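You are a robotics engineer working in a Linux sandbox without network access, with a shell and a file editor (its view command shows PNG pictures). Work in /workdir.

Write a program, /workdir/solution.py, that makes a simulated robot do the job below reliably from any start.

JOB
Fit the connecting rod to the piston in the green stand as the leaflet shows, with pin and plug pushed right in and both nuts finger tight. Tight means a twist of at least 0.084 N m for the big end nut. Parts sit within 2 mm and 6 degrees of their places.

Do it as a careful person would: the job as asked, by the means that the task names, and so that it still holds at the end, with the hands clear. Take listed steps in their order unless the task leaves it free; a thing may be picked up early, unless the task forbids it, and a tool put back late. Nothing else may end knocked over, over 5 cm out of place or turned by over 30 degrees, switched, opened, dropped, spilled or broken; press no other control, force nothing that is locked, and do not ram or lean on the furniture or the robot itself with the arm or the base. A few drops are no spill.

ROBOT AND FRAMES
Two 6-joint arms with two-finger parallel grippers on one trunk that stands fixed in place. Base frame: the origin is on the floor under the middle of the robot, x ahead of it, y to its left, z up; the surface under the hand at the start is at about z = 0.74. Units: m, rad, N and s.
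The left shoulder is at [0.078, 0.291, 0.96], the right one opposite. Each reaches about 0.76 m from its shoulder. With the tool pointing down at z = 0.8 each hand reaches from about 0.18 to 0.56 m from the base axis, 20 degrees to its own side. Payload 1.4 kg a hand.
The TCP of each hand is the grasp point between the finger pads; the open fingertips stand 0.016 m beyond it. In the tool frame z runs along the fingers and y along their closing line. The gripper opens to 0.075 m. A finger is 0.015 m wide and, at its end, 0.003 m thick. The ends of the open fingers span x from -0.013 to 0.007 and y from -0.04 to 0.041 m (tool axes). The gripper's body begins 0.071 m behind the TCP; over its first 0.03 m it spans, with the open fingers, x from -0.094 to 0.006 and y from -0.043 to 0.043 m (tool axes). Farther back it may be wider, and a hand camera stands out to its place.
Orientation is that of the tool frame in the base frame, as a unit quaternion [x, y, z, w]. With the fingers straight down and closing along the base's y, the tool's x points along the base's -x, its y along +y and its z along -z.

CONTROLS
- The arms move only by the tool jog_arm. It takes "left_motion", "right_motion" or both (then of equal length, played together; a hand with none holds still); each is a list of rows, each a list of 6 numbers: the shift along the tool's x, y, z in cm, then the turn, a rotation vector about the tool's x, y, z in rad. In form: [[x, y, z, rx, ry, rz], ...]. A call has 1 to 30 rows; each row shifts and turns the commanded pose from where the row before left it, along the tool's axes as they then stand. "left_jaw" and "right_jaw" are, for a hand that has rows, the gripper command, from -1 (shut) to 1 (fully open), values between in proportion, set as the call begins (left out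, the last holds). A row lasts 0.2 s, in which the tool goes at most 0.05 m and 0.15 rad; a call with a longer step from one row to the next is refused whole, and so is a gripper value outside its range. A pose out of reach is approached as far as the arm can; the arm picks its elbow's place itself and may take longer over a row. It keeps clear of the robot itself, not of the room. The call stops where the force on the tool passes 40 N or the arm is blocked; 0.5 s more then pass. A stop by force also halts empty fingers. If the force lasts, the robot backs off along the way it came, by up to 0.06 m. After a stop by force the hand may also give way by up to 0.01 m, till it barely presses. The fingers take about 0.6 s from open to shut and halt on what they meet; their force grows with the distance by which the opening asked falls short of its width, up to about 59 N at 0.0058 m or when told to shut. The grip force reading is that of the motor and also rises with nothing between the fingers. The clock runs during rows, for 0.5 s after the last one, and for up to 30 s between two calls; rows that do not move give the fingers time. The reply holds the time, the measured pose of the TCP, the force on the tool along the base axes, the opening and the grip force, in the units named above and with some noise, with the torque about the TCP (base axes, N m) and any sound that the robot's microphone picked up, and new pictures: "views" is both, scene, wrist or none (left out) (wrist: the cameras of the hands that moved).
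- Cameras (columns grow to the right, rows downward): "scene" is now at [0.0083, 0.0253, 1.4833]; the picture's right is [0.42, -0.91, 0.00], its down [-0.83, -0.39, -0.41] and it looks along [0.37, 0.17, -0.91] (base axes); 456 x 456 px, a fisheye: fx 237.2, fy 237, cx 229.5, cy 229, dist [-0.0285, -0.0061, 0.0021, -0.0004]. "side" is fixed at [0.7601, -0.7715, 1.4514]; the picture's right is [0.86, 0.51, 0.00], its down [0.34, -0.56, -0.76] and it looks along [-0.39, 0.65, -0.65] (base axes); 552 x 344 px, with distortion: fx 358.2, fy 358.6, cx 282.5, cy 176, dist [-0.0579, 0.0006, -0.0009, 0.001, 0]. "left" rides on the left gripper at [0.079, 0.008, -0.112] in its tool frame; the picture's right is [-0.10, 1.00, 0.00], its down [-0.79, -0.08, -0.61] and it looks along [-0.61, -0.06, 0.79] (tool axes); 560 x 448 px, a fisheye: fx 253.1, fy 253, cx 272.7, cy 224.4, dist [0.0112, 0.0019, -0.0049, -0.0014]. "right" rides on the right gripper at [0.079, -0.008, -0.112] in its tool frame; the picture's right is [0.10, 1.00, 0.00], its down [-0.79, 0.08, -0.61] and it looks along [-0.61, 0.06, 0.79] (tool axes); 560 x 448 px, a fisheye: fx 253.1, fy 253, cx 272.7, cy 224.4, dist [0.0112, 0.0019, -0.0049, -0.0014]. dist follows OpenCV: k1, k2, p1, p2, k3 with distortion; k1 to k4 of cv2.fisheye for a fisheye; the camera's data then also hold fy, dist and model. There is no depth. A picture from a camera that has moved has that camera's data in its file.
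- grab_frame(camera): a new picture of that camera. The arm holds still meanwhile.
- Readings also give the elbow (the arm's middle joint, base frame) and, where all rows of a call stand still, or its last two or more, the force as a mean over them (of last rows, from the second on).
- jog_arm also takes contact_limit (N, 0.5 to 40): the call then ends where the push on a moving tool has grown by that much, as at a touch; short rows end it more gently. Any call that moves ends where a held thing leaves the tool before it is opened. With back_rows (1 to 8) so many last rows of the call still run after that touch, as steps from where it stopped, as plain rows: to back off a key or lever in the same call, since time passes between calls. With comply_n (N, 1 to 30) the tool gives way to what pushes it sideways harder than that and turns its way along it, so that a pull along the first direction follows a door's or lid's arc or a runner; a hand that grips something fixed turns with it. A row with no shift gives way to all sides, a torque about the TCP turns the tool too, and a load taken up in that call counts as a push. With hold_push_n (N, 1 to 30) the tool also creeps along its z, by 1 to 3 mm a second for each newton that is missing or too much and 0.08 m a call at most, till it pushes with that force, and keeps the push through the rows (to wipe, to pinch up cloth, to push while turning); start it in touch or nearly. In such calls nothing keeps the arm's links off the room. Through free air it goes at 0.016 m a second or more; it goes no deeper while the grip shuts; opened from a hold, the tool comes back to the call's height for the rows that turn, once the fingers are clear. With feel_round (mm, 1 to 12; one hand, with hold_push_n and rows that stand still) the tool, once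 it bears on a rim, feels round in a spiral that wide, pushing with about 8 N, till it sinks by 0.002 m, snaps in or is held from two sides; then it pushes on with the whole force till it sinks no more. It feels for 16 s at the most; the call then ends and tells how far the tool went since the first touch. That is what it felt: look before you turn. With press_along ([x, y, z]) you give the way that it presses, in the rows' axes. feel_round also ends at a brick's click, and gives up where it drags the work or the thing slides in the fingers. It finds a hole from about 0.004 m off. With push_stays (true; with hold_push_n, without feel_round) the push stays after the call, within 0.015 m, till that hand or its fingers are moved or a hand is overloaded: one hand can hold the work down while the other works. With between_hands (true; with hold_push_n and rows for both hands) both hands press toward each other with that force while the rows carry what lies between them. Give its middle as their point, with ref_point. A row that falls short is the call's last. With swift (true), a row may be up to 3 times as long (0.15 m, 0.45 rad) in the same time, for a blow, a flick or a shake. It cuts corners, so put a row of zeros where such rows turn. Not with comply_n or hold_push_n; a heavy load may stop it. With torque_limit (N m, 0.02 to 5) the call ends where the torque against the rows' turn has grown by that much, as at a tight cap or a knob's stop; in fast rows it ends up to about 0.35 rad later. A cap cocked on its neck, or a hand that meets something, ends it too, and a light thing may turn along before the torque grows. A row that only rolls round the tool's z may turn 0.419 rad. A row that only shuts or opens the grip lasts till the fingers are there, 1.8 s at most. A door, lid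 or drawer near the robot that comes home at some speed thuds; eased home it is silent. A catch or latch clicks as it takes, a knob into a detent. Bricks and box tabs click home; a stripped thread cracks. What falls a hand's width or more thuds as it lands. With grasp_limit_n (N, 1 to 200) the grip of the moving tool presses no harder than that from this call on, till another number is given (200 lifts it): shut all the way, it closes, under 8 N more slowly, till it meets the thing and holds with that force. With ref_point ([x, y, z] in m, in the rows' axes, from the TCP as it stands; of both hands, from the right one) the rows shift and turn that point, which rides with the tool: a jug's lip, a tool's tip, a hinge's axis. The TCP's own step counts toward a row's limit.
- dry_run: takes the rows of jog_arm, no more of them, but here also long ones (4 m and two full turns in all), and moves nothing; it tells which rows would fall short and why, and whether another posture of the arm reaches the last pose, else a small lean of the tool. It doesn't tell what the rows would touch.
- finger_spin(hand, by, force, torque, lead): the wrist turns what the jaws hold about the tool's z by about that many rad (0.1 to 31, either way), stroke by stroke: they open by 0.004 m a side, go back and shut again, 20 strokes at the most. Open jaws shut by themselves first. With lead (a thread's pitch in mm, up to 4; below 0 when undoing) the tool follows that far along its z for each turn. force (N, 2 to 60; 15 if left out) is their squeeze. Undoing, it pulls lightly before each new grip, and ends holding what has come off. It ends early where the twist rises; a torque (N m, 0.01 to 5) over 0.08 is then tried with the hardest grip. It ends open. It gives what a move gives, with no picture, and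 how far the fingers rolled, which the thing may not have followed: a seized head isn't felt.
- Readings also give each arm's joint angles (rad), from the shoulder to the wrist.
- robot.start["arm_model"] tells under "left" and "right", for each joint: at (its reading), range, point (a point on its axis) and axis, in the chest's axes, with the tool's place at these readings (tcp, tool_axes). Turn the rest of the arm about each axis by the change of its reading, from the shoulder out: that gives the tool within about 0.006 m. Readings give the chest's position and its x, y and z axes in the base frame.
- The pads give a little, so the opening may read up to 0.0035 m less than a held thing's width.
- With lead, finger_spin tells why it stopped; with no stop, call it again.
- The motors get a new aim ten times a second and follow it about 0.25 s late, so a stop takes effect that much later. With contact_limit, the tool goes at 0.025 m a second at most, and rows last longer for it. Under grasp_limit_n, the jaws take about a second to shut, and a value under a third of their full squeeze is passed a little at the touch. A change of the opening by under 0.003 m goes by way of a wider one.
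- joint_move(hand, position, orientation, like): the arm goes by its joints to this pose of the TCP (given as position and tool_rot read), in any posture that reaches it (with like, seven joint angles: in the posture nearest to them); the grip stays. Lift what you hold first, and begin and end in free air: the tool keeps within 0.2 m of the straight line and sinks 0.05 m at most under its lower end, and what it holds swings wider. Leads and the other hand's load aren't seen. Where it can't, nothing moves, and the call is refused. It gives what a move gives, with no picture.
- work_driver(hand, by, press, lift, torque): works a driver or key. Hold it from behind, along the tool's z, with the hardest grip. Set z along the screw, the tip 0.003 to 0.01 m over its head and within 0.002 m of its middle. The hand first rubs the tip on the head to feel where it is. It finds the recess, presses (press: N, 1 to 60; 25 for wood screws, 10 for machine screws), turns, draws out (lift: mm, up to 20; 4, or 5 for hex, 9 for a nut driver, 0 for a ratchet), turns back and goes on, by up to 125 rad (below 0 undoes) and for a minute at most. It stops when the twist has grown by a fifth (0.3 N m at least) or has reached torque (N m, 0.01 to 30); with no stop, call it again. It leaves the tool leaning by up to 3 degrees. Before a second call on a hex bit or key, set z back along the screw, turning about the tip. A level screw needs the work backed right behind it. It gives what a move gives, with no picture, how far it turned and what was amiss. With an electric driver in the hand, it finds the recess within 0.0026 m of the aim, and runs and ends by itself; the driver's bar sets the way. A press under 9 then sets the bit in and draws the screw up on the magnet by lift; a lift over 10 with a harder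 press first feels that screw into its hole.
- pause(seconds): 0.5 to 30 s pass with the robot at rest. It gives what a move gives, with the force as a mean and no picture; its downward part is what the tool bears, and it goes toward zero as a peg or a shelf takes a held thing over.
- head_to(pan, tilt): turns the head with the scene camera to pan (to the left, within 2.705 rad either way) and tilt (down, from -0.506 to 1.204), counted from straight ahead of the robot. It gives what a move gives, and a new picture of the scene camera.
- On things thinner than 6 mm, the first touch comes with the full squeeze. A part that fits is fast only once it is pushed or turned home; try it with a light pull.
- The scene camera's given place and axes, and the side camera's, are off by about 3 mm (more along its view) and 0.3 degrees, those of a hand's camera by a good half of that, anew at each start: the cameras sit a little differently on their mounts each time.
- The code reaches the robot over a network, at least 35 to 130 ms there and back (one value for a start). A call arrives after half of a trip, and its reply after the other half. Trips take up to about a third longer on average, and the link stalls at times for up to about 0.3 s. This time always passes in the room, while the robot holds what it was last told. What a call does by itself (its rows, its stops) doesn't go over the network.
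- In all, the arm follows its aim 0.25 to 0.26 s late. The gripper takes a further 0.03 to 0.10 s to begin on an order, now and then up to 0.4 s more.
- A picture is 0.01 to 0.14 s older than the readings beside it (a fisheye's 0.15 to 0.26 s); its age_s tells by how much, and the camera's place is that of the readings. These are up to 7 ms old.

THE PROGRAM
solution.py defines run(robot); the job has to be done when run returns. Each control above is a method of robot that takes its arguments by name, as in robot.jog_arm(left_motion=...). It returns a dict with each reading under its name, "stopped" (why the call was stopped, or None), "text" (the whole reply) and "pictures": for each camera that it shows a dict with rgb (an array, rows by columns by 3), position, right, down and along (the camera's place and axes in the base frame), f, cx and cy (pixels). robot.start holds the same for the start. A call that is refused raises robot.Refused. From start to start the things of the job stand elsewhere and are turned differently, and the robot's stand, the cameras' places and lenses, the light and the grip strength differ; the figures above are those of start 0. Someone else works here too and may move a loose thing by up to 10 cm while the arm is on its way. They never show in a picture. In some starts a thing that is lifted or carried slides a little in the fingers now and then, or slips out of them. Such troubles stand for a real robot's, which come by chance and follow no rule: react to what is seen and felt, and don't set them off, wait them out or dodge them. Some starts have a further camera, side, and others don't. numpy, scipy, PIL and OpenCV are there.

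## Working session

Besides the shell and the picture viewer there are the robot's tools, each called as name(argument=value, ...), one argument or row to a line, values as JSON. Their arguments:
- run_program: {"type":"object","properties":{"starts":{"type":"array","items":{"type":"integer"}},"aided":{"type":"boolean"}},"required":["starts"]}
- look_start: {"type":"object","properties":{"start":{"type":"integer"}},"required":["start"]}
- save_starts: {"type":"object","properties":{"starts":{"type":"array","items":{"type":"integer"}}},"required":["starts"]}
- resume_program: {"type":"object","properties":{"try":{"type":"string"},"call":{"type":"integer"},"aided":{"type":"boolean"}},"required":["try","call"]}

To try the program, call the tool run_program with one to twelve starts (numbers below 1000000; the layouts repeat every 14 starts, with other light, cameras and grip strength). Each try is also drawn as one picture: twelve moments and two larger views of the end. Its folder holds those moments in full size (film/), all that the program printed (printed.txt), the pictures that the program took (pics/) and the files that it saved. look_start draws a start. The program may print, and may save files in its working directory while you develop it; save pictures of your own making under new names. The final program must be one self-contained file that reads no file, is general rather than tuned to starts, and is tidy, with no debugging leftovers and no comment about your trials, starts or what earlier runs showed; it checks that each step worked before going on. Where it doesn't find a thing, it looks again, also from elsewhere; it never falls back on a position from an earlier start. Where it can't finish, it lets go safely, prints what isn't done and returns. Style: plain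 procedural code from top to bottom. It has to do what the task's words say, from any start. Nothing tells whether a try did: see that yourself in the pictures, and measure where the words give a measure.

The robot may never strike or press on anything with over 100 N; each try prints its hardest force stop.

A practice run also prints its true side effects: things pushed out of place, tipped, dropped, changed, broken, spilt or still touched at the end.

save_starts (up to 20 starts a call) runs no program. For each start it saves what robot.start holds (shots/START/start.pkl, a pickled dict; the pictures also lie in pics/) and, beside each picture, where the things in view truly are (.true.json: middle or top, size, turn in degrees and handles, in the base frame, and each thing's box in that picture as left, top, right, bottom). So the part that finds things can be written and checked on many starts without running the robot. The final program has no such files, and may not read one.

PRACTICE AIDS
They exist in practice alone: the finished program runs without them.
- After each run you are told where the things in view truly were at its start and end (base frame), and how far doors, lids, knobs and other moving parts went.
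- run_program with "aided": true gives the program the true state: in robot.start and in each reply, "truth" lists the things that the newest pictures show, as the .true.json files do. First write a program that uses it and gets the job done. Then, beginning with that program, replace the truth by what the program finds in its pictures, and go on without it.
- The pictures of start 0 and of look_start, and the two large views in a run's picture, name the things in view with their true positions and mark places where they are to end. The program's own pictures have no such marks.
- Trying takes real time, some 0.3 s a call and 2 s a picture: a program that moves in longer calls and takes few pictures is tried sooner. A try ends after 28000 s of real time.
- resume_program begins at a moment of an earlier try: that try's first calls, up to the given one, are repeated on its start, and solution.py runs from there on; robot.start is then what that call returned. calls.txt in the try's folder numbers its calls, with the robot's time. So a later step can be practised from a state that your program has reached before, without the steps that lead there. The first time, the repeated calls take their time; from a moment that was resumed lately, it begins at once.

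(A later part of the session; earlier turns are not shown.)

```bash
cd /workdir; cat src/70_find* src/80_pick* src/90_fit*
```

```text
# ---------------------------------------------------------------- finding things

def on_bench(mm, degrees):
    """Covariance of a thing that rests on something level."""
    return spread([mm, mm, 0.3], [0.3, 0.3, degrees])


def scene_view(job, pan):
    for hand in HANDS:
        park(job, job[hand])
    job["robot"].head_to(pan=float(pan), tilt=0.9)
    picture = job["robot"].grab_frame(camera="scene")["pictures"]["scene"]
    return make_view(picture, stated_pose(picture))


def bearing(point, origin=np.zeros(3)):
    return np.arctan2(point[1] - origin[1], point[0] - origin[0])


def find_stand(job):
    solid = join(MESH["stand"], MESH["piston"])
    for pan in (0, -0.5, 0.5, -1, 1):
        view = scene_view(job, pan)
        area = (turn(EZ * pan) @ shift(520, 0, BENCH / MM), (0.27, 0.5))
        guesses = [T for _, T in spot(view, "stand", [], area, RESTS["stand"])[:3]]
        T, score = best_fit(view, solid, guesses, spread([12, 12, 0.01], [0.01, 0.01, 6]), [], job["random"], 12)
        if score > 0.55:
            T = T if T[:2, 0] @ T[:2, 3] > 0 else T @ turn(EZ * np.pi)
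            believe(job, "stand", T, spread(0, 0))
            believe(job, "piston", T, spread([0.4, 0.4, 0.1], [0.1, 0.1, 2]))
            job["furniture"] = [(T, ((290, -1500, 0), (400, 1500, 600)))]
            return
    raise Unfinished("the green stand was not found")


def find_leaflet(job):
    """The leaflet stands close to the work, so the arms must know where."""
    stand = job["at"]["stand"]
    for aside in (-0.1, 0.2, -0.4):
        view = scene_view(job, bearing(stand[:3, 3]) + aside)
        facing = [(pose(stand[:3, :3]) @ turn(-EZ * 30 * DEG), 70)]
        guesses = [T for _, T in spot(view, "leaflet", others(job, None), (stand @ shift(600), (0.5, 1.0)), facing)]
        T, score = best_fit(view, MESH["leaflet"], guesses, spread([25, 25, 0.01], [0.01, 0.01, 6]),
                            others(job, None), job["random"], 40)
        if score > 0.5:
            job["leaflet"] = placed(MESH["leaflet"], T)
            job["furniture"] += [(T @ LEAFLET_LEAN, ((-3, -215, 0), (20, 215, 305))),
                                 (T, ((0, -215, 0), (195, 215, 8)))]
            return
    raise Unfinished("the leaflet was not found")


def work_area(job):
    return job["at"]["stand"] @ shift(-70), (0.29, 0.5)


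def survey(job, names):
    """Look over the bench with the head's camera and note where these loose things lie now."""
    stand = job["at"]["stand"]
    view = scene_view(job, bearing(stand[:3, 3]) + job["random"].uniform(-0.15, 0.15))
    known = [job["leaflet"]] + [placed(MESH[kind(n)], T) for n, T in job["at"].items() if n not in names]
    for name in sorted(names, key=lambda n: ["block", "rod", "shell", "cap", "pin", "plug", "nut"].index(kind(n))):
        sort = kind(name)
        found = [T for score, T in spot(view, sort, known, work_area(job), RESTS[sort][:1]) if score > SPOTTED[sort]]
        same = [T for T in found if name in job["at"] and norm(middle(name, T) - middle(name, job["at"][name])) < 0.014]
        if found and not same:
            believe(job, name, fit([view], MESH[sort], found[0], on_bench(6, 8), known, (3, 2, 2))[0], on_bench(5, 15))
        log('survey', name, len(found), len(same), job['at'][name][:3, 3] * 1e3 if name in job['at'] else None)
        if name in job["at"]:
            known.append(placed(MESH[sort], job["at"][name]))
        known += [placed(MESH[sort], T) for T in same[:1]]


def middle(name, T):
    edges = MESH[kind(name)]["edge"]
    return apply(T, (edges.min((0, 1)) + edges.max((0, 1))) / 2)


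def viewpoint(job, arm, point, direction, distance, name=None, margin=0.025):
    """A free tool pose whose camera sees a point from about this direction and distance, and how far off that is."""
    random, n = job["random"], 1500
    R = tool_axes((bearing(point, arm["base"]) + random.uniform(-1.5, 1.5, n))[:, None],
                  random.uniform(-0.3, 1.3, (n, 1)), random.normal(0, 0.25, (n, 1)))
    sight_line = R @ rot(-EY * 18 * DEG) @ EZ
    away = distance * np.exp(np.abs(random.normal(0, 0.3, n)))
    eye = point - sight_line * away[:, None]
    T = pose(R, eye - R @ arm["mount"][:3, 3])
    q, spare = joints_for(arm, T)
    cost = norm(sight_line - unit(direction)) + 1.5 * np.log(away / distance) + 0.1 * norm(q[:, 4:])
    best = [i for i in np.argsort(cost) if spare[i] > 0.1][:200]
    hiding = join(job["leaflet"], *others(job, name))
    for i, room in zip(best, clearance(job, arm, q[best], load_balls(arm, 75))):
        if room > margin and (name == "stand" or not hidden(eye[i], point + 0.004 * np.eye(3), hiding).any()):
            return T[i], cost[i]
    return None, np.inf


def calibrate(job, arm):
    """Learn where the camera sits from the fingers in its picture, and the arm's errors from views of the stand."""
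    views = []
    for gap in (40, 75):
        set_gap(job, arm, gap)
        views.append((dict(look(job, arm), T=arm["mount"], masks=[], only=BLACK), arm["gap"]))
    doubt = spread([1.5, 1.5, 3], 0.17, carried(-arm["mount"][:3, 3]) @ both(arm["mount"][:3, :3]))
    for view, gap in views:
        fingers, _, score = fit([view], hand_mesh(gap), np.eye(4), doubt, reaches=(10, 7, 5, 3, 2, 2))
        log('mount', gap, fingers[:3, 3] * 1e3, score)
    arm["mount"] = inv(fingers) @ arm["mount"]
    stand, seen = job["at"]["stand"], 0
    centre = apply(stand, [0, 0, 0.075])
    for aside, down, distance in ((0, 45, 0.28), (25, 30, 0.22), (-30, 50, 0.22), (-25, 15, 0.21), (30, 55, 0.2),
                                  (35, 15, 0.2), (0, 65, 0.22), (0, 20, 0.19)):
        heading = (bearing(centre, arm["base"]) + bearing(stand[:3, 0])) / 2 + aside * DEG
        T, _ = viewpoint(job, arm, centre, rot(EZ * heading) @ rot(EY * down * DEG) @ EX, distance, "stand",
                         0.025 if seen else 0.05)
        if T is not None:
            travel(job, arm, T)
            seen += sight(job, look(job, arm), "stand")
    arm["ready"] = seen >= 4


def recognise(job, view, name, reach):
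    """Find a loose thing anew in a hand's picture, within a reach of where it was believed to be."""
    sort, known = kind(name), others(job, name) + [job["leaflet"]]
    area = (pose(p=[*middle(name, job["at"][name])[:2], BENCH]), (reach, reach))
    guesses = [turn(EZ * yaw * DEG, middle(name, T)) @ T for score, T in spot(view, sort, known, area, RESTS[sort])[:2]
               for yaw in ((0, -20, 20, 45, 70, 90, 110, 135) if sort in ("shell", "nut") else (0,)) if score > 0.2]
    T, score = best_fit(view, MESH[sort], guesses, spread([3, 3, 1.5], [1, 1, 8]), known, job["random"], 3 * bool(guesses))
    log('recognise', name, len(guesses), score)
    if score < 0.45:
        return False
    if sort in ("block", "pin") and T[:3, 0] @ job["at"]["stand"][:3, 0] < 0:
        T = T @ turn(EZ * np.pi)
    believe(job, name, T, on_bench(2, 3) + spread(0, [3, 0, 0], both(T[:3, :3])) * (sort == "shell"))
    return sight(job, view, name)


def close_view(job, name, attempt, arms=None):
    """A picture of a thing from above; each further attempt is from elsewhere."""
    point = middle(name, job["at"][name])
    direction = -EZ + 0.7 * bool(attempt) * rot(EZ * 2.1 * attempt) @ EX
    distance = (0.21 if name in ("rod", "block") else 0.17) + 0.02 * attempt
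    choices = [(*viewpoint(job, arm, point, direction, distance, name), arm) for arm in arms or ready_arms(job)]
    T, _, arm = min(choices, key=lambda choice: choice[1])
    if T is None:
        raise Unfinished("no hand gets a view of the " + name)
    travel(job, use(job, arm), T, gap=75)
    return look(job, arm)


def ready_arms(job):
    return [job[hand] for hand in HANDS if job[hand]["ready"]]


def use(job, arm):
    """Clear the other arm out of this one's way."""
    park(job, job[HANDS[1 - HANDS.index(arm["hand"])]])
    return arm


def loose(job):
    """The things that lie free on the bench itself."""
    return [name for name in THINGS[2:] if name not in job["fitted"] + job["racked"]]


def locate(job, name):
    """Find a loose thing exactly."""
    for attempt in range(5):
        if attempt or name not in job["at"]:
            survey(job, loose(job))
        if name in job["racked"]:
            view = close_view(job, "block", attempt) if "block" in job["at"] else None
            if view and recognise(job, view, "block", 0.16):
                for part, place in (("pin", shift(0, 49.6, 17.7)), ("plug", shift(1.3, 4.2, 17.7))):
                    if part in job["racked"]:
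                        believe(job, part, job["at"]["block"] @ place, spread([1.5, 1.5, 0.5], [0.5, 0.5, 1]))
                if sight(job, view, name):
                    return
                if attempt:
                    job["racked"].remove(name)
        elif name in job["at"] and recognise(job, close_view(job, name, attempt), name, 0.16 if name == "rod" else 0.07):
            return
    raise Unfinished("the %s was not found" % name)


# ---------------------------------------------------------------- picking things up

TIP = np.array([0, 0, 13.8]) * MM
HALF_TURN = turn(EZ * np.pi)
SEAT = {"rod": shift(z=BORE_Z), "pin": shift(z=BORE_Z), "plug": shift(-17.5, 0, BORE_Z), "shell": shift(z=JOINT_Z),
        "cap": shift(z=JOINT_Z), "nut 1": shift(0, STUD_Y, CAP_TOP), "nut 2": shift(0, -STUD_Y, CAP_TOP)}
STANDOFF = dict(rod=shift(z=42), pin=shift(-60), plug=shift(-32), shell=shift(z=32), cap=shift(z=50), nut=shift(z=26))

# How each thing is held for fitting: the fingertips' place in its frame, the width between them, the leans allowed.
FITTING_GRASP = dict(rod=((4.5, 0, 48), 17, (70, 66, 73)), pin=((-11, 0, -1.5), 15.8, (45, 48, 42)),
                     plug=((-5.5, 0, -1), 16.3, (45, 48, 42)), shell=((-9.8, 0, -4), 40, (46, 50, 42, 38)),
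                     cap=((3, 0, 8.5), 66, (45, 50, 40, 35)), nut=((4.5, 0, 7.2), 13, (48, 51, 44, 40, 35)))


def grasp_pose(tip, heading, lean, side_tilt=0):
    """A tool pose from the fingertips' place (mm) and angles in degrees."""
    R = rot(EZ * heading * DEG) @ rot(EX * side_tilt * DEG) @ tool_axes(0, lean * DEG)
    return pose(R, np.array(tip) * MM - R @ TIP)


def likenesses(name):
    """The turns after which a thing is the same as before, or becomes so when it is gripped."""
    if kind(name) == "nut":
        return [turn(EZ * yaw * DEG) for yaw in range(0, 360, 15) if yaw % 60 != 30]
    return [shift()] if name == "plug" else [shift(), HALF_TURN]


def stroke_range(job, arm, name, G):
    """The headings about its stud, from the stand's x, between which an arm can turn a nut."""
    headings = np.arange(-75, 76, 5) * DEG
    seats = job["at"]["stand"] @ SEAT[name] @ pose(rot(EZ * headings[:, None]))
    good = headings[(joints_for(arm, np.array([seats @ G, seats @ shift(z=20) @ G]))[1] > 0.1).all(0)]
    return (good.min(), good.max()) if len(good) else (0, 0)


def can_fit(job, arm, name, G):
    if kind(name) == "nut":
        return np.ptp(stroke_range(job, arm, name, G)) > 62 * DEG
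    seat = job["at"]["stand"] @ SEAT[name]
    q, spare = joints_for(arm, np.array([seat @ STANDOFF[name] @ G, seat @ G]))
    ignore = ["stand", "piston", name] + job["fitted"]
    return spare.min() > 0.08 and clearance(job, arm, q, hand_balls(40), ignore).min() > 0.003


def fitting_grasps(job, name):
    """The arms and grasps with which a thing can be fitted: (arm, likeness, tool in the thing's frame, width, cost)."""
    tip, width, leans = FITTING_GRASP[kind(name)]
    return [(arm, S, grasp_pose(tip, 0, lean), width, 0.15 * rank + 0.3 * abs(np.sin(3 * bearing(S[:3, 0]))))
            for arm in ready_arms(job) for rank, lean in enumerate(leans)
            if can_fit(job, arm, name, grasp_pose(tip, 0, lean)) for S in likenesses(name)]


def shifting_grasps(job, name):
    """Grasps that are good enough to move a thing to a handier place on the bench."""
    T = job["at"][name]
    level = pose(rot(EZ * (bearing(T[:3, 2]) if name == "rod" else bearing(T[:3, 0]))), [*T[:2, 3], BENCH])
    places = dict(rod=[((62, 0), 0, 18)], cap=[((0, 0), 0, 66), ((0, 0), 90, 25)], shell=[((0, 0), 90, 25)],
                  nut=[((0, 0), yaw, 13) for yaw in range(0, 180, 20)], pin=[((0, 0), 0, 16)], plug=[((-6.5, 0), 0, 16)])
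    floor = 11 if name in job["racked"] else 2.5
    grasps = []
    for (at, yaw, width), back, lean in itertools.product(places[kind(name)], (0, 180), (0, 15, 30, 40, 48)):
        G = inv(T) @ level @ shift(*at) @ turn(EZ * (yaw + back) * DEG) @ grasp_pose(
            (lean / 11, 0, floor + 6.3 * np.sin(lean * DEG)), 0, lean)
        grasps += [(arm, shift(), G, width, lean / 100) for arm in ready_arms(job)]
    return grasps


def strain(arm, tools):
    """How awkward it is for an arm to grasp at these tool poses and lift from them; infinite out of reach."""
    q, spare = joints_for(arm, np.array([tools, shift(z=25) @ tools]))
    spare = spare.min(0)
    return np.where(spare > 0.06, 0.1 * norm(q[0, ..., 4:]) ** 2 + 0.08 / np.maximum(spare, 0.06), np.inf)


def opening(width):
    return min(width + 16, 75)


def has_room(job, arm, name, T, width):
    """Whether the open hand can come down to this tool pose."""
    q = joints_for(arm, np.array([shift(z=z) @ T for z in (0, 12, 25)]))[0]
    balls = hand_balls(opening(width))
    support = ["bench", "block"] if name in job["racked"] else ["bench"]
    return (clearance(job, arm, q, balls, [name]).min() > -0.001
            and clearance(job, arm, q, balls, [name] + support).min() > 0.004)


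def best_grasps(job, name, T, grasps):
    """Those of the grasps that can be made on the thing at this pose, best first."""
    costs = [cost + strain(arm, T @ S @ G) for arm, S, G, _, cost in grasps]
    for i in np.argsort(costs):
        arm, S, G, width, _ = grasps[i]
        if np.isfinite(costs[i]) and has_room(job, arm, name, T @ S @ G, width):
            yield grasps[i]


def handier_place(job, name, fitting):
    """A grasp and a free place on the bench to which it takes the thing, so that a fitting grasp can be made there."""
    T, stand = job["at"][name], job["at"]["stand"]
    centre, balls = middle(name, T), box_balls(name)
    moves = [(apply(stand, [x, y, 0]) - centre, yaw * DEG) for x in np.arange(-0.27, -0.05, 0.03)
             for y in np.arange(-0.33, 0.34, 0.03) for yaw in range(-160, 181, 20)]
    steps, yaws = np.array([m[0] for m in moves]) * [1, 1, 0], np.array([m[1] for m in moves])
    places = pose(rot(EZ * yaws[:, None]), centre + steps) @ pose(p=-centre) @ T
    room = box_room(job, np.einsum("pij,nj->pni", places[:, :3, :3], balls[:, :3]) + places[:, None, :3, 3],
                    balls[:, 3], [name])
    keep = (room > 0.025) & ((centre + steps)[:, 0] > 0.3)
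    places, cost = places[keep], (norm(steps) + 0.1 * np.abs(yaws) + 0.01 / np.maximum(room, 0.01))[keep]
    cost += np.min([c + strain(arm, places @ S @ G) for arm, S, G, _, c in fitting if c < 0.31], axis=0, initial=np.inf)
    starts = list(itertools.islice(best_grasps(job, name, T, shifting_grasps(job, name)), 12))
    total = np.array([cost + c + strain(arm, T @ G) + strain(arm, places @ G) for arm, _, G, _, c in starts])
    for i, k in zip(*np.unravel_index(np.argsort(total, axis=None)[:400], total.shape or (0, 0))):
        arm, _, G, width, _ = starts[i]
        if (np.isfinite(total[i, k]) and has_room(job, arm, name, places[k] @ G, width)
                and next(best_grasps(job, name, places[k], fitting), None)):
            return starts[i], places[k]
    raise Unfinished("no hand can take the %s where it lies" % name)


def grasp(job, name, arm, S, G, width):
    """Take a thing and lift it a little. False if it is no longer there or did not stay in the fingers."""
    job["at"][name] = job["at"][name] @ S
    travel(job, use(job, arm), shift(z=25) @ job["at"][name] @ G, gap=opening(width))
    if not sight(job, look(job, arm), name):
        return False
    T = job["at"][name] @ G
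    follow(job, arm, line(shift(z=25) @ T, shift(z=1) @ T, 4))
    trim(job, arm, TIP, apply(T, TIP), 0.7)
    set_gap(job, arm, 0, grasp_limit_n=30)
    send(job, arm, [], wait=2)
    arm["holds"], arm["grip"] = name, inv(tool_at(arm)) @ job["at"][name]
    arm["grip"][1] = inv(G)[1]
    arm["grip"][:3, :3] = inv(G)[:3, :3]
    follow(job, arm, line(tool_at(arm), shift(z=30) @ T, 5))
    log('grasp', name, arm['hand'], arm['gap'], between(inv(G), arm['grip']) * 1e3)
    if abs(arm["gap"] - width + 1) < 4 and sight_held(job, look(job, arm), spread(1.5, [3, 5, 3])):
        if name in job["racked"]:
            job["racked"].remove(name)
        return True
    put_down(job, arm, T, width)
    return False


def release(job, arm, gap):
    name = arm["holds"]
    T, arm["holds"] = where(job, name), None
    believe(job, name, T, spread(2, 3))
    relax(job, arm)
    set_gap(job, arm, gap)


def put_down(job, arm, T, width):
    """Lower the tool to this pose, let go and rise again."""
    follow(job, arm, line(tool_at(arm), T, 4))
    release(job, arm, opening(width))
    follow(job, arm, line(tool_at(arm), shift(z=30) @ T, 8))


def pick(job, name):
    """Take a thing with a grasp in which it can be fitted, after moving it to a handier place if need be."""
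    for _ in range(7):
        locate(job, name)
        fitting = fitting_grasps(job, name)
        if not fitting:
            raise Unfinished("no hand can bring the %s to its place" % name)
        direct = next(best_grasps(job, name, job["at"][name], fitting), None)
        (arm, S, G, width, _), place = (direct, None) if direct else handier_place(job, name, fitting)
        log('plan', name, arm['hand'], None if direct else (place[:3, 3] * 1e3, place[:3, 2]))
        if grasp(job, name, arm, S, G, width):
            if direct:
                return arm
            travel(job, arm, shift(z=25) @ place @ G)
            put_down(job, arm, place @ G, width)
    raise Unfinished("the %s could not be picked up" % name)


# ---------------------------------------------------------------- fitting the parts

def seat(job, name):
    """Where a part belongs, going by the part that carries it."""
    if name == "rod":
        return job["at"]["stand"] @ SEAT[name]
    if name in ("pin", "plug"):
        return job["at"]["piston"] @ SEAT[name]
    return job["at"]["rod"] @ inv(SEAT["rod"]) @ SEAT[name]


def misfit(job, name, point=np.zeros(3)):
    """How far a point of a part is from its place, in mm along the stand's axes."""
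    return (apply(inv(seat(job, name)) @ where(job, name), point) - point) / MM


def sight_work(job, arm):
    """Take a picture at the stand and learn from all that it shows there."""
    view = look(job, arm)
    for name in ["stand", "piston"] + job["fitted"][:1]:
        sight(job, view, name)
    return view


def offer(job, arm, offset, point):
    """Bring the held part to an offset from its seat, checking it against the stand in pictures on the way."""
    name = arm["holds"]
    travel(job, arm, seat(job, name) @ STANDOFF[kind(name)] @ inv(arm["grip"]))
    if not sight_held(job, sight_work(job, arm), spread(1.5, [2, 5, 2])):
        return False
    log('hover', misfit(job, name, point), lag(arm))
    follow(job, arm, line(tool_at(arm), seat(job, name) @ offset @ inv(arm["grip"]), 3))
    sight_held(job, sight_work(job, arm), spread(0.5, 1))
    log('near', misfit(job, name, point), between(seat(job, name), where(job, name))[3:] / DEG, lag(arm))
    return True


def sink(job, arm, point, entry, depth, offsets):
    """Lower the held part through a narrow entry, both heights in mm over its seat.

    Where it lands on an edge, it is lifted and tried at the next of the sideways offsets."""
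    name = arm["holds"]
    for x, y in offsets:
        tip = apply(arm["grip"], point)
        trim(job, arm, tip, apply(seat(job, name) @ shift(x, y, entry), point), above=3)
        lower(job, arm, tip, misfit(job, name, point)[2] - depth)
        log('sink', x, y, misfit(job, name, point))
        if misfit(job, name, point)[2] < entry - 2:
            return True
    return False


def press(job, arm, point, force, sway=(0, 0, 0, 0, 0, 0)):
    """Push at a point of the tool, swaying by a force and a torque; all in the stand's axes."""
    phase = np.arange(16)[:, None] * np.pi / 4 + [0, 1.6, 0, 0, 1.6, 0.8]
    loads = np.r_[force, 0, 0, 0] * np.minimum(np.arange(1, 22) / 3, 1)[:, None]
    loads[3:19] += np.sin(phase) * sway
    bear(job, arm, tool_at(arm), point, loads[:21 if any(sway) else 6] @ both(job["at"]["stand"][:3, :3]).T, rest=1)


def withdraw(job, arm, x, z):
    """Move the hand by so many mm along the stand's x and z."""
    T = tool_at(arm)
    follow(job, arm, line(T, pose(p=job["at"]["stand"][:3, :3] @ [x * MM, 0, z * MM]) @ T, 6))


def fit_rod(job):
    eye, shoulders = np.zeros(3), EZ * 90 * MM
    arm = pick(job, "rod")
    checkpoint(job, 'rod')
    offer(job, arm, shift(z=33), eye)
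    sink(job, arm, eye, 26, 18, [(0, 0), (1.5, 0), (-1.5, 0)])
    sink(job, arm, shoulders, 13, 3, [(0, y) for y in (0, 1, -1, 2, -2)])
    checkpoint(job, 'rodsunk')
    press(job, arm, apply(arm["grip"], shoulders), -7 * EZ, (1.5, 1, 0, 0, 0, 0.3))
    log('pressed', misfit(job, 'rod'), misfit(job, 'rod', shoulders))
    release(job, arm, 33)
    withdraw(job, arm, -40, 0)
    job["fitted"].append("rod")
    set_gap(job, arm, 75)
    sight_work(job, arm)
    log('rod', misfit(job, 'rod'), misfit(job, 'rod', shoulders), truth(job, 'conn'))
    checkpoint(job, 'roddone')
```

```bash
cd /workdir; cat src/30_shapes* ; cat dev/practice.py dev/x2.py dev/x4.py dev/build.sh dev/last.sh dev/ed.py dev/pv.py
```

```text
# ---------------------------------------------------------------- the things of the job, in mm
# Each has the axes of the stand when it is fitted: x the way the pin goes in, y from post to post, z up.

BORE_Z, JOINT_Z, CAP_TOP, STUD_TOP, STUD_Y, FACE_X = 45.4, 151.4, 175.3, 191.4, 26.15, -27.2
LEAFLET_LEAN = shift(z=5) @ turn(EY * 30.3 * DEG)


def arc(radius, z, side):
    return [(-radius * np.cos(a), z + side * radius * np.sin(a)) for a in np.linspace(0, np.pi, 17)]


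def stand_mesh():
    pieces = [cuboid((-42.16, 42.16), (-72, 72), (0, 13), GREEN), round_z(tube(29.1, 32.93, 13, 23), CREAM, n=40)]
    pocket = mirrored([(16.1, 127.2), (16.1, 148.42), (12.7, 148.42), (10.16, 144.2), (10.16, 135.5)])
    for side in (1, -1):
        pieces.append(cuboid((-16.17, 16.17), (side * 33.7, side * 47.43), (13, 148.42), GREEN))
        pieces.append(loft([[(x, side * y, z) for x, z in pocket] for y in (27.5, 33.7)], STEEL))
        pieces += [hexagon(10.08, 13, 19.4, STEEL, (x, side * 60.53)) for x in (-29.23, 29.23)]
    return join(*pieces)


def piston_mesh():
    def wall(radius, side):
        start = np.arcsin(13.08 / radius)
        return [(radius * np.cos(a), side * radius * np.sin(a)) for a in np.linspace(start, np.pi - start, 18)]

    crown = [(np.clip(30.12 * np.cos(a), FACE_X, -FACE_X), 30.12 * np.sin(a)) for a in np.arange(48) * np.pi / 24]
    pieces = [loft([[(x, y, z) for x, y in crown] for z in (14, 55.7)], STEEL),
              placed(round_x(tube(0.01, 9.11, FACE_X - 0.02, FACE_X + 1), STEEL), shift(z=BORE_Z))]
    for side in (1, -1):
        skirt = wall(30.12, side) + wall(26.17, side)[::-1]
        pieces.append(loft([[(x, y, z) for x, y in skirt] for z in (55.6, 67.77)], STEEL))
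        pieces.append(plate(mirrored([(12.9, 55.5), (9.13, 58.6)]), side * 10.37, side * 27.17, STEEL))
    solid = join(*pieces)
    solid["paint"][(np.abs(solid["edge"][..., 2] / MM - 55.6) < 0.2).all(1)] = UNSEEN
    return solid


def rod_mesh():
    big_end = mirrored([(33, 106), (33, 90.3), (21.2, 90.3), (10.15, 79.6)]) + arc(17.23, 106, -1)
    eye = [(8.7, -8.7), (11.4, -8.7), (12.1, -8), (12.1, 8), (11.4, 8.7), (8.7, 8.7)]
    stud = [(0.01, 106), (3.8, 106), (3.8, 145), (2.8, 146), (0.01, 146)]
    return join(plate(big_end, -9.1, 9.1, STEEL), plate(mirrored([(6.28, 9), (9.74, 79.61)]), -5.1, 5.1, STEEL),
                round_x(eye, STEEL), *[round_z(stud, UNSEEN, (0, y), 12) for y in (-STUD_Y, STUD_Y)])


def shell_mesh(half=-1, flange=10.2):
    side = [(14.55, 12.55), (20, 12.55), (20, flange), (16.9, flange)]
    return round_x([(r, -x) for r, x in side] + side[::-1], COPPER, half)


def cap_mesh():
    outline = mirrored([(33, 0), (33, 23.8), (19.34, 23.8), (19.34, 16.5), (9.1, 22.8)]) + arc(16.5, 0, 1)
    holes = [round_z(tube(0.01, 4.56, 22.8, 23.81), STEEL, (0, y), 16) for y in (-STUD_Y, STUD_Y)]
    return join(plate(outline, -9.33, 9.33, STEEL), shell_mesh(1, 9.33), *holes)


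def hand_mesh(gap):
    sections = [(13.84, 6.25, -6.37, 3.02), (-15, 8.31, -27.39, 6.15), (-45, 8.57, -45.38, 18.28),
                (-60, 9.55, -75.78, 23.23)]
    fingers = [loft([[(x, side * (gap / 2 + y), z) for x, y in ((a, 0), (a, thick), (b, 0.6 * thick), (b, 0))]
                     for z, a, b, thick in sections], BLACK) for side in (1, -1)]
    return join(*fingers, cuboid((-94, 2), (-46, 46), (-80, -63), UNSEEN))


MESH = dict(
    stand=stand_mesh(), piston=piston_mesh(), rod=rod_mesh(), shell=shell_mesh(), cap=cap_mesh(),
    pin=round_x([(5.4, -20.5), (7.05, -20.5), (7.9, -19.65), (7.9, 19.65), (7.05, 20.5), (5.4, 20.5)], STEEL),
    plug=round_x([(0.01, -10), (7.7, -10), (8.15, -9.5), (8.15, -3), (4.73, -3), (4.73, 8.5), (3.3, 10), (0.01, 10)],
                 COPPER),
    nut=join(hexagon(13.2, 0, 12.5, BLACK), round_z(tube(0.01, 4.85, 11.5, 12.51), BLACK, n=16)),
    block=join(cuboid((-27.8, 27.8), (-73, 73), (0, 8.8), CREAM),
               *[cuboid((-12.9, 12.9), (y - 1.3, y + 1.3), (8.8, 12.2), CREAM) for y in (-31.3, -60.5)]),
    leaflet=join(placed(cuboid((0, 3), (-211, 211), (0, 302), CREAM), LEAFLET_LEAN),
                 cuboid((0, 193), (-211, 211), (0, 3), UNSEEN)))

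BOXES = dict(
    stand=[((-43, -72, 0), (43, 72, 20)), ((-16.5, 27.5, 0), (16.5, 47.5, 148.5)),
           ((-16.5, -47.5, 0), (16.5, -27.5, 148.5))],
    piston=[((-27.5, -30, 0), (27.5, 30, 68))],
    rod=[((-9, -12, -12), (9, 12, 82)), ((-9.5, -33, 84), (9.5, 33, 106)), ((-4, -30, 106), (4, 30, 146))],
    shell=[((-12.5, -20, -20), (12.5, 20, 0))], cap=[((-12.5, -33, 0), (12.5, 33, 24))],
    pin=[((-20.5, -8, -8), (20.5, 8, 8))], plug=[((-10, -8, -8), (10, 8, 8))],
    nut=[((-7.5, -6.5, 0), (7.5, 6.5, 12.5))], block=[((-28, -73, 0), (28, 73, 10))])


import pickle, time, os, copy
np.set_printoptions(precision=1, suppress=True, linewidth=200)
DEV = dict(n=0, t0=time.time(), truth={}, clock=0)
def log(*a):
    with open('log.txt', 'a') as f: print('[%d %.0fs %.0fs]' % (DEV['n'], DEV['clock'], time.time() - DEV['t0']), *a, file=f)
def state(job): return copy.deepcopy({k: v for k, v in job.items() if k != 'robot'})
class Spy:
    def __init__(s, robot): s.r = robot; s.start = robot.start; s.Refused = robot.Refused
    def __getattr__(s, name):
        def call(**kw):
            r = getattr(s.r, name)(**kw); DEV['n'] += 1
            if 'clock' in r: DEV['clock'] = r['clock']; DEV['last'] = r
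            if 'clock' in r and 'job' in DEV: trace(DEV['job'], name, kw, r)
            if r.get('truth'): DEV['truth'] = r['truth']
            if r.get('pictures') and 'job' in DEV:
                pickle.dump(dict(pictures=r['pictures'], truth=r.get('truth'), job=state(DEV['job'])), open('p%04d.pkl' % DEV['n'], 'wb'))
            extra = [l for l in r['text'].split('\n') if not l.startswith(('left_', 'right_', 'clock', 'chest', 'head pan', 'left joints allow', 'right joints allow')) and l] if name != 'grab_frame' and name != 'head_to' else []
            if r['stopped'] or extra: log('NOTE', name, r['stopped'], ' | '.join(extra)[:300])
            return r
        return call
_make_job = make_job
def make_job(robot):
    DEV['job'] = _make_job(Spy(robot)); return DEV['job']
def checkpoint(job, name):
    pickle.dump(dict(state(job), n=DEV['n']), open('ck_%s.pkl' % name, 'wb')); log('CHECKPOINT', name)
_search = search
def search(view, solid, guess, cov, masks):
    r = _search(view, solid, guess, cov, masks)
    log('  fit', [k for k in MESH if MESH[k] is solid], '%.2f' % r[2], between(guess, r[0]) * 1e3)
    return r
_trim = trim
def trim(job, arm, point, target, *a, **k):
    n = DEV['n']; r = _trim(job, arm, point, target, *a, **k); log('  trim', r, DEV['n'] - n, (apply(tool_at(arm), point) - target) * 1e3); return r
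def restore(robot, path):
    job = make_job(robot) if 'arm_model' in robot.start and len(robot.start.get('pictures', ())) > 2 else dict(robot=Spy(robot))
    job.update(pickle.load(open('/workdir/runs/' + path, 'rb'))); DEV['job'] = job; DEV['n'] = job.pop('n', 0)
    for h, s in (('left', [-1, 1, 1, 1, -1, -1]), ('right', [1] * 6)):
        if 'sense' not in job[h]: job[h].update(sense=np.array(s), zeros=[np.array([0, 0, -.24, .24, -s[4] * np.pi / 2, 0])] * 5)
    return job
def lag(arm): return 'lag %s' % (arm['lag'] * 1e3)


def truth(job, word):
    return [(t['name'], t['centre'], t['yaw'], t['tilt']) for t in DEV['truth'] if word in t['name']]
def force(arm):
    r = DEV['last']; return np.array(r.get(arm['hand'] + '_mean force', r[arm['hand'] + '_ft_force']))
import traceback
def guarded(f):
    def run(robot):
        try: f(robot)
        except Exception: log(traceback.format_exc())
    return run
def trace(job, name, kw, r):
    h = DEV['hand'] = next((k.split('_')[0] for k in kw if k.endswith('_motion')), DEV.get('hand', 'left'))
    if 'stand' not in job.get('at', ()): return
    arm = job[h]; m = motor_angles(dict(arm, zeros=list(arm['zeros'])), r); e = ideal_joints(arm, arm['command'])[0] - m; q = m - windup(arm, m, e)[0]; T = inv(job['at']['stand']) @ tool_at(arm, q)
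    f = lambda v, p='%.0f': ' '.join(p % x for x in v)
    with open('trace.txt', 'a') as o:
        print(DEV['n'], name[0] + str(len(kw.get(h + '_motion', ''))), h[0], 'tip', f(apply(T, TIP) * 1e3, '%.1f'), '| dq', f((q - arm['q']) * 1e3), '| e', f(e * 1e3),
              '| g %.1f %.0f' % (r[h + '_finger_gap'] * 1e3, r[h + '_finger_force']), '| F', f(r.get(h + '_mean force', r[h + '_ft_force'])), file=o)
@guarded
def run(robot):
    job = make_job(robot)
    for h in HANDS: anchor(job, job[h])
    find_stand(job); find_leaflet(job); survey(job, loose(job))
    for h in HANDS: calibrate(job, use(job, job[h]))
    checkpoint(job, 'cal')
    fit_rod(job)
    arm = pick(job, 'pin')
    checkpoint(job, 'pin')
    offer(job, arm, shift(-53), EX * 0.0205)
    checkpoint(job, 'pinnear')
@guarded
def run(robot):
    job = restore(robot, '016_start0/ck_rod.pkl')
    arm = job['left']
    travel(job, arm, seat(job, 'rod') @ shift(-50, 0, 60) @ inv(arm['grip']))
    for j, s in ((3, 1), (3, -1), (4, 1), (1, 1)):
        for back, n in ((0.02, 2), (0.02, 5)):
            q0 = arm['q'].copy(); res = []
            for d in (0, 0, 3, -2, 5, 1):
                u = np.eye(6)[j] * s; q = arm['q'].copy(); q[j] = q0[j] + d * 1e-3
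                offs = np.r_[-1, -1, np.linspace(-1, 0, n + 1)[1:], 0, 0, 0] * back; ways = np.r_[-1, -1, np.ones(n + 2), 0]
                send(job, arm, command_for(arm, q + np.outer(offs, u), np.outer(ways, u)))
                res.append((arm['q'] - q)[j] * 1e3)
            log('J%d' % (j + 1), s, back, n, np.array(res))
    for y in (2.5, -2.5):
        travel(job, arm, seat(job, 'rod') @ shift(0, 0, 42) @ inv(arm['grip']))
        sight_held(job, sight_work(job, arm), spread(1.5, [2, 5, 2]))
        follow(job, arm, line(tool_at(arm), seat(job, 'rod') @ shift(y, y, 27) @ inv(arm["grip"]), 3))
        for k in range(3):
            log('before', misfit(job, 'rod'), misfit(job, 'rod', EZ * .09))
            send(job, arm, [], rest=10, hold_push_n=6, feel_round=5, press_along=(-tool_at(arm)[2, :3]).tolist()); anchor(job, arm)
        log('after', misfit(job, 'rod'), misfit(job, 'rod', EZ * .09))
        withdraw(job, arm, 0, 45 - misfit(job, 'rod')[2])
#!/bin/bash
cd /workdir; cat src/*.py "$@" > solution.py; python3 -c "import ast;ast.parse(open('solution.py').read())" && wc -l solution.py
#!/bin/bash
cd /workdir; date +%H:%M; n=$(ls runs | tail -1 | cut -c1-3)
for d in runs/${n}_*; do echo == $d; [ "$1" == t ] && sort -s -n -k1,1 <(cat $d/trace.txt) <(sed 's/^\[//' $d/log.txt) || grep -v "${1:-survey}" $d/log.txt; done
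def sub(f,a,b):
    f='/workdir/'+f; s=open(f).read(); assert s.count(a)==1,(f,a,s.count(a)); open(f,'w').write(s.replace(a,b))
def redef(f,name,text):
    """replace a top-level function"""
    import re
    f='/workdir/'+f; s=open(f).read(); m=re.search(r'^def %s\(.*?(?=^\S|\Z)'%name,s,re.S|re.M); assert m,name
    open(f,'w').write(s[:m.start()]+(text.strip('\n')+'\n\n\n' if text.strip() else '')+s[m.end():])
# usage: pv.py dir n [n...] [names=a,b] [zoom=name] [raw=1]: overlays of beliefs
exec(open('/workdir/dev/lib.py').read())
log=print
o=dict(a.split('=') for a in sys.argv if '=' in a); A=[a for a in sys.argv[1:] if '=' not in a]
ims=[]; size=tuple(map(int,o.get('size','600x500').split('x')))
for n in A:
    if 'start' in n: d=n; continue
    P=pickle.load(open(f'runs/{d}/p{int(n):04d}.pkl','rb')); job=P['job']
    hand=[h for h in P['pictures']][0]; pic=P['pictures'][hand]
    if hand=='scene': v=make_view(pic,stated_pose(pic))
    else:
        arm=job[hand]; v=make_view(pic,None); v['arm']=arm; aimed(job,v)
        for nm in o.get('sight','').split(','):
            if nm=='held': sight_held(job,v,spread(1.5,[2,5,2]))
            elif nm: sight(job,v,nm.replace('_',' '))
        aimed(job,v)
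    names=[x.replace('_',' ') for x in o.get('names','stand').split(',')]
    box=None
    if 'zoom' in o:
        if o['zoom']=='all': box=[0,0,*v['image'].shape[1::-1]]
        else:
            z=o['zoom'].replace('_',' '); px=project(v,placed(MESH[kind(z)],where(job,z))['edge'][:,0]); m=float(o.get('m',25)); box=[*(px.min(0)-m),*(px.max(0)+m)]
    sol=[placed(MESH[kind(x)],where(job,x)) for x in names]
    if 'raw' in o: sol=[placed(MESH['nut'],shift(0,0,5000))]
    ims.append(draw(v,sol,box=box,size=size,flip=hand!='scene'))
sheet(ims,int(o.get('cols',2)))
```

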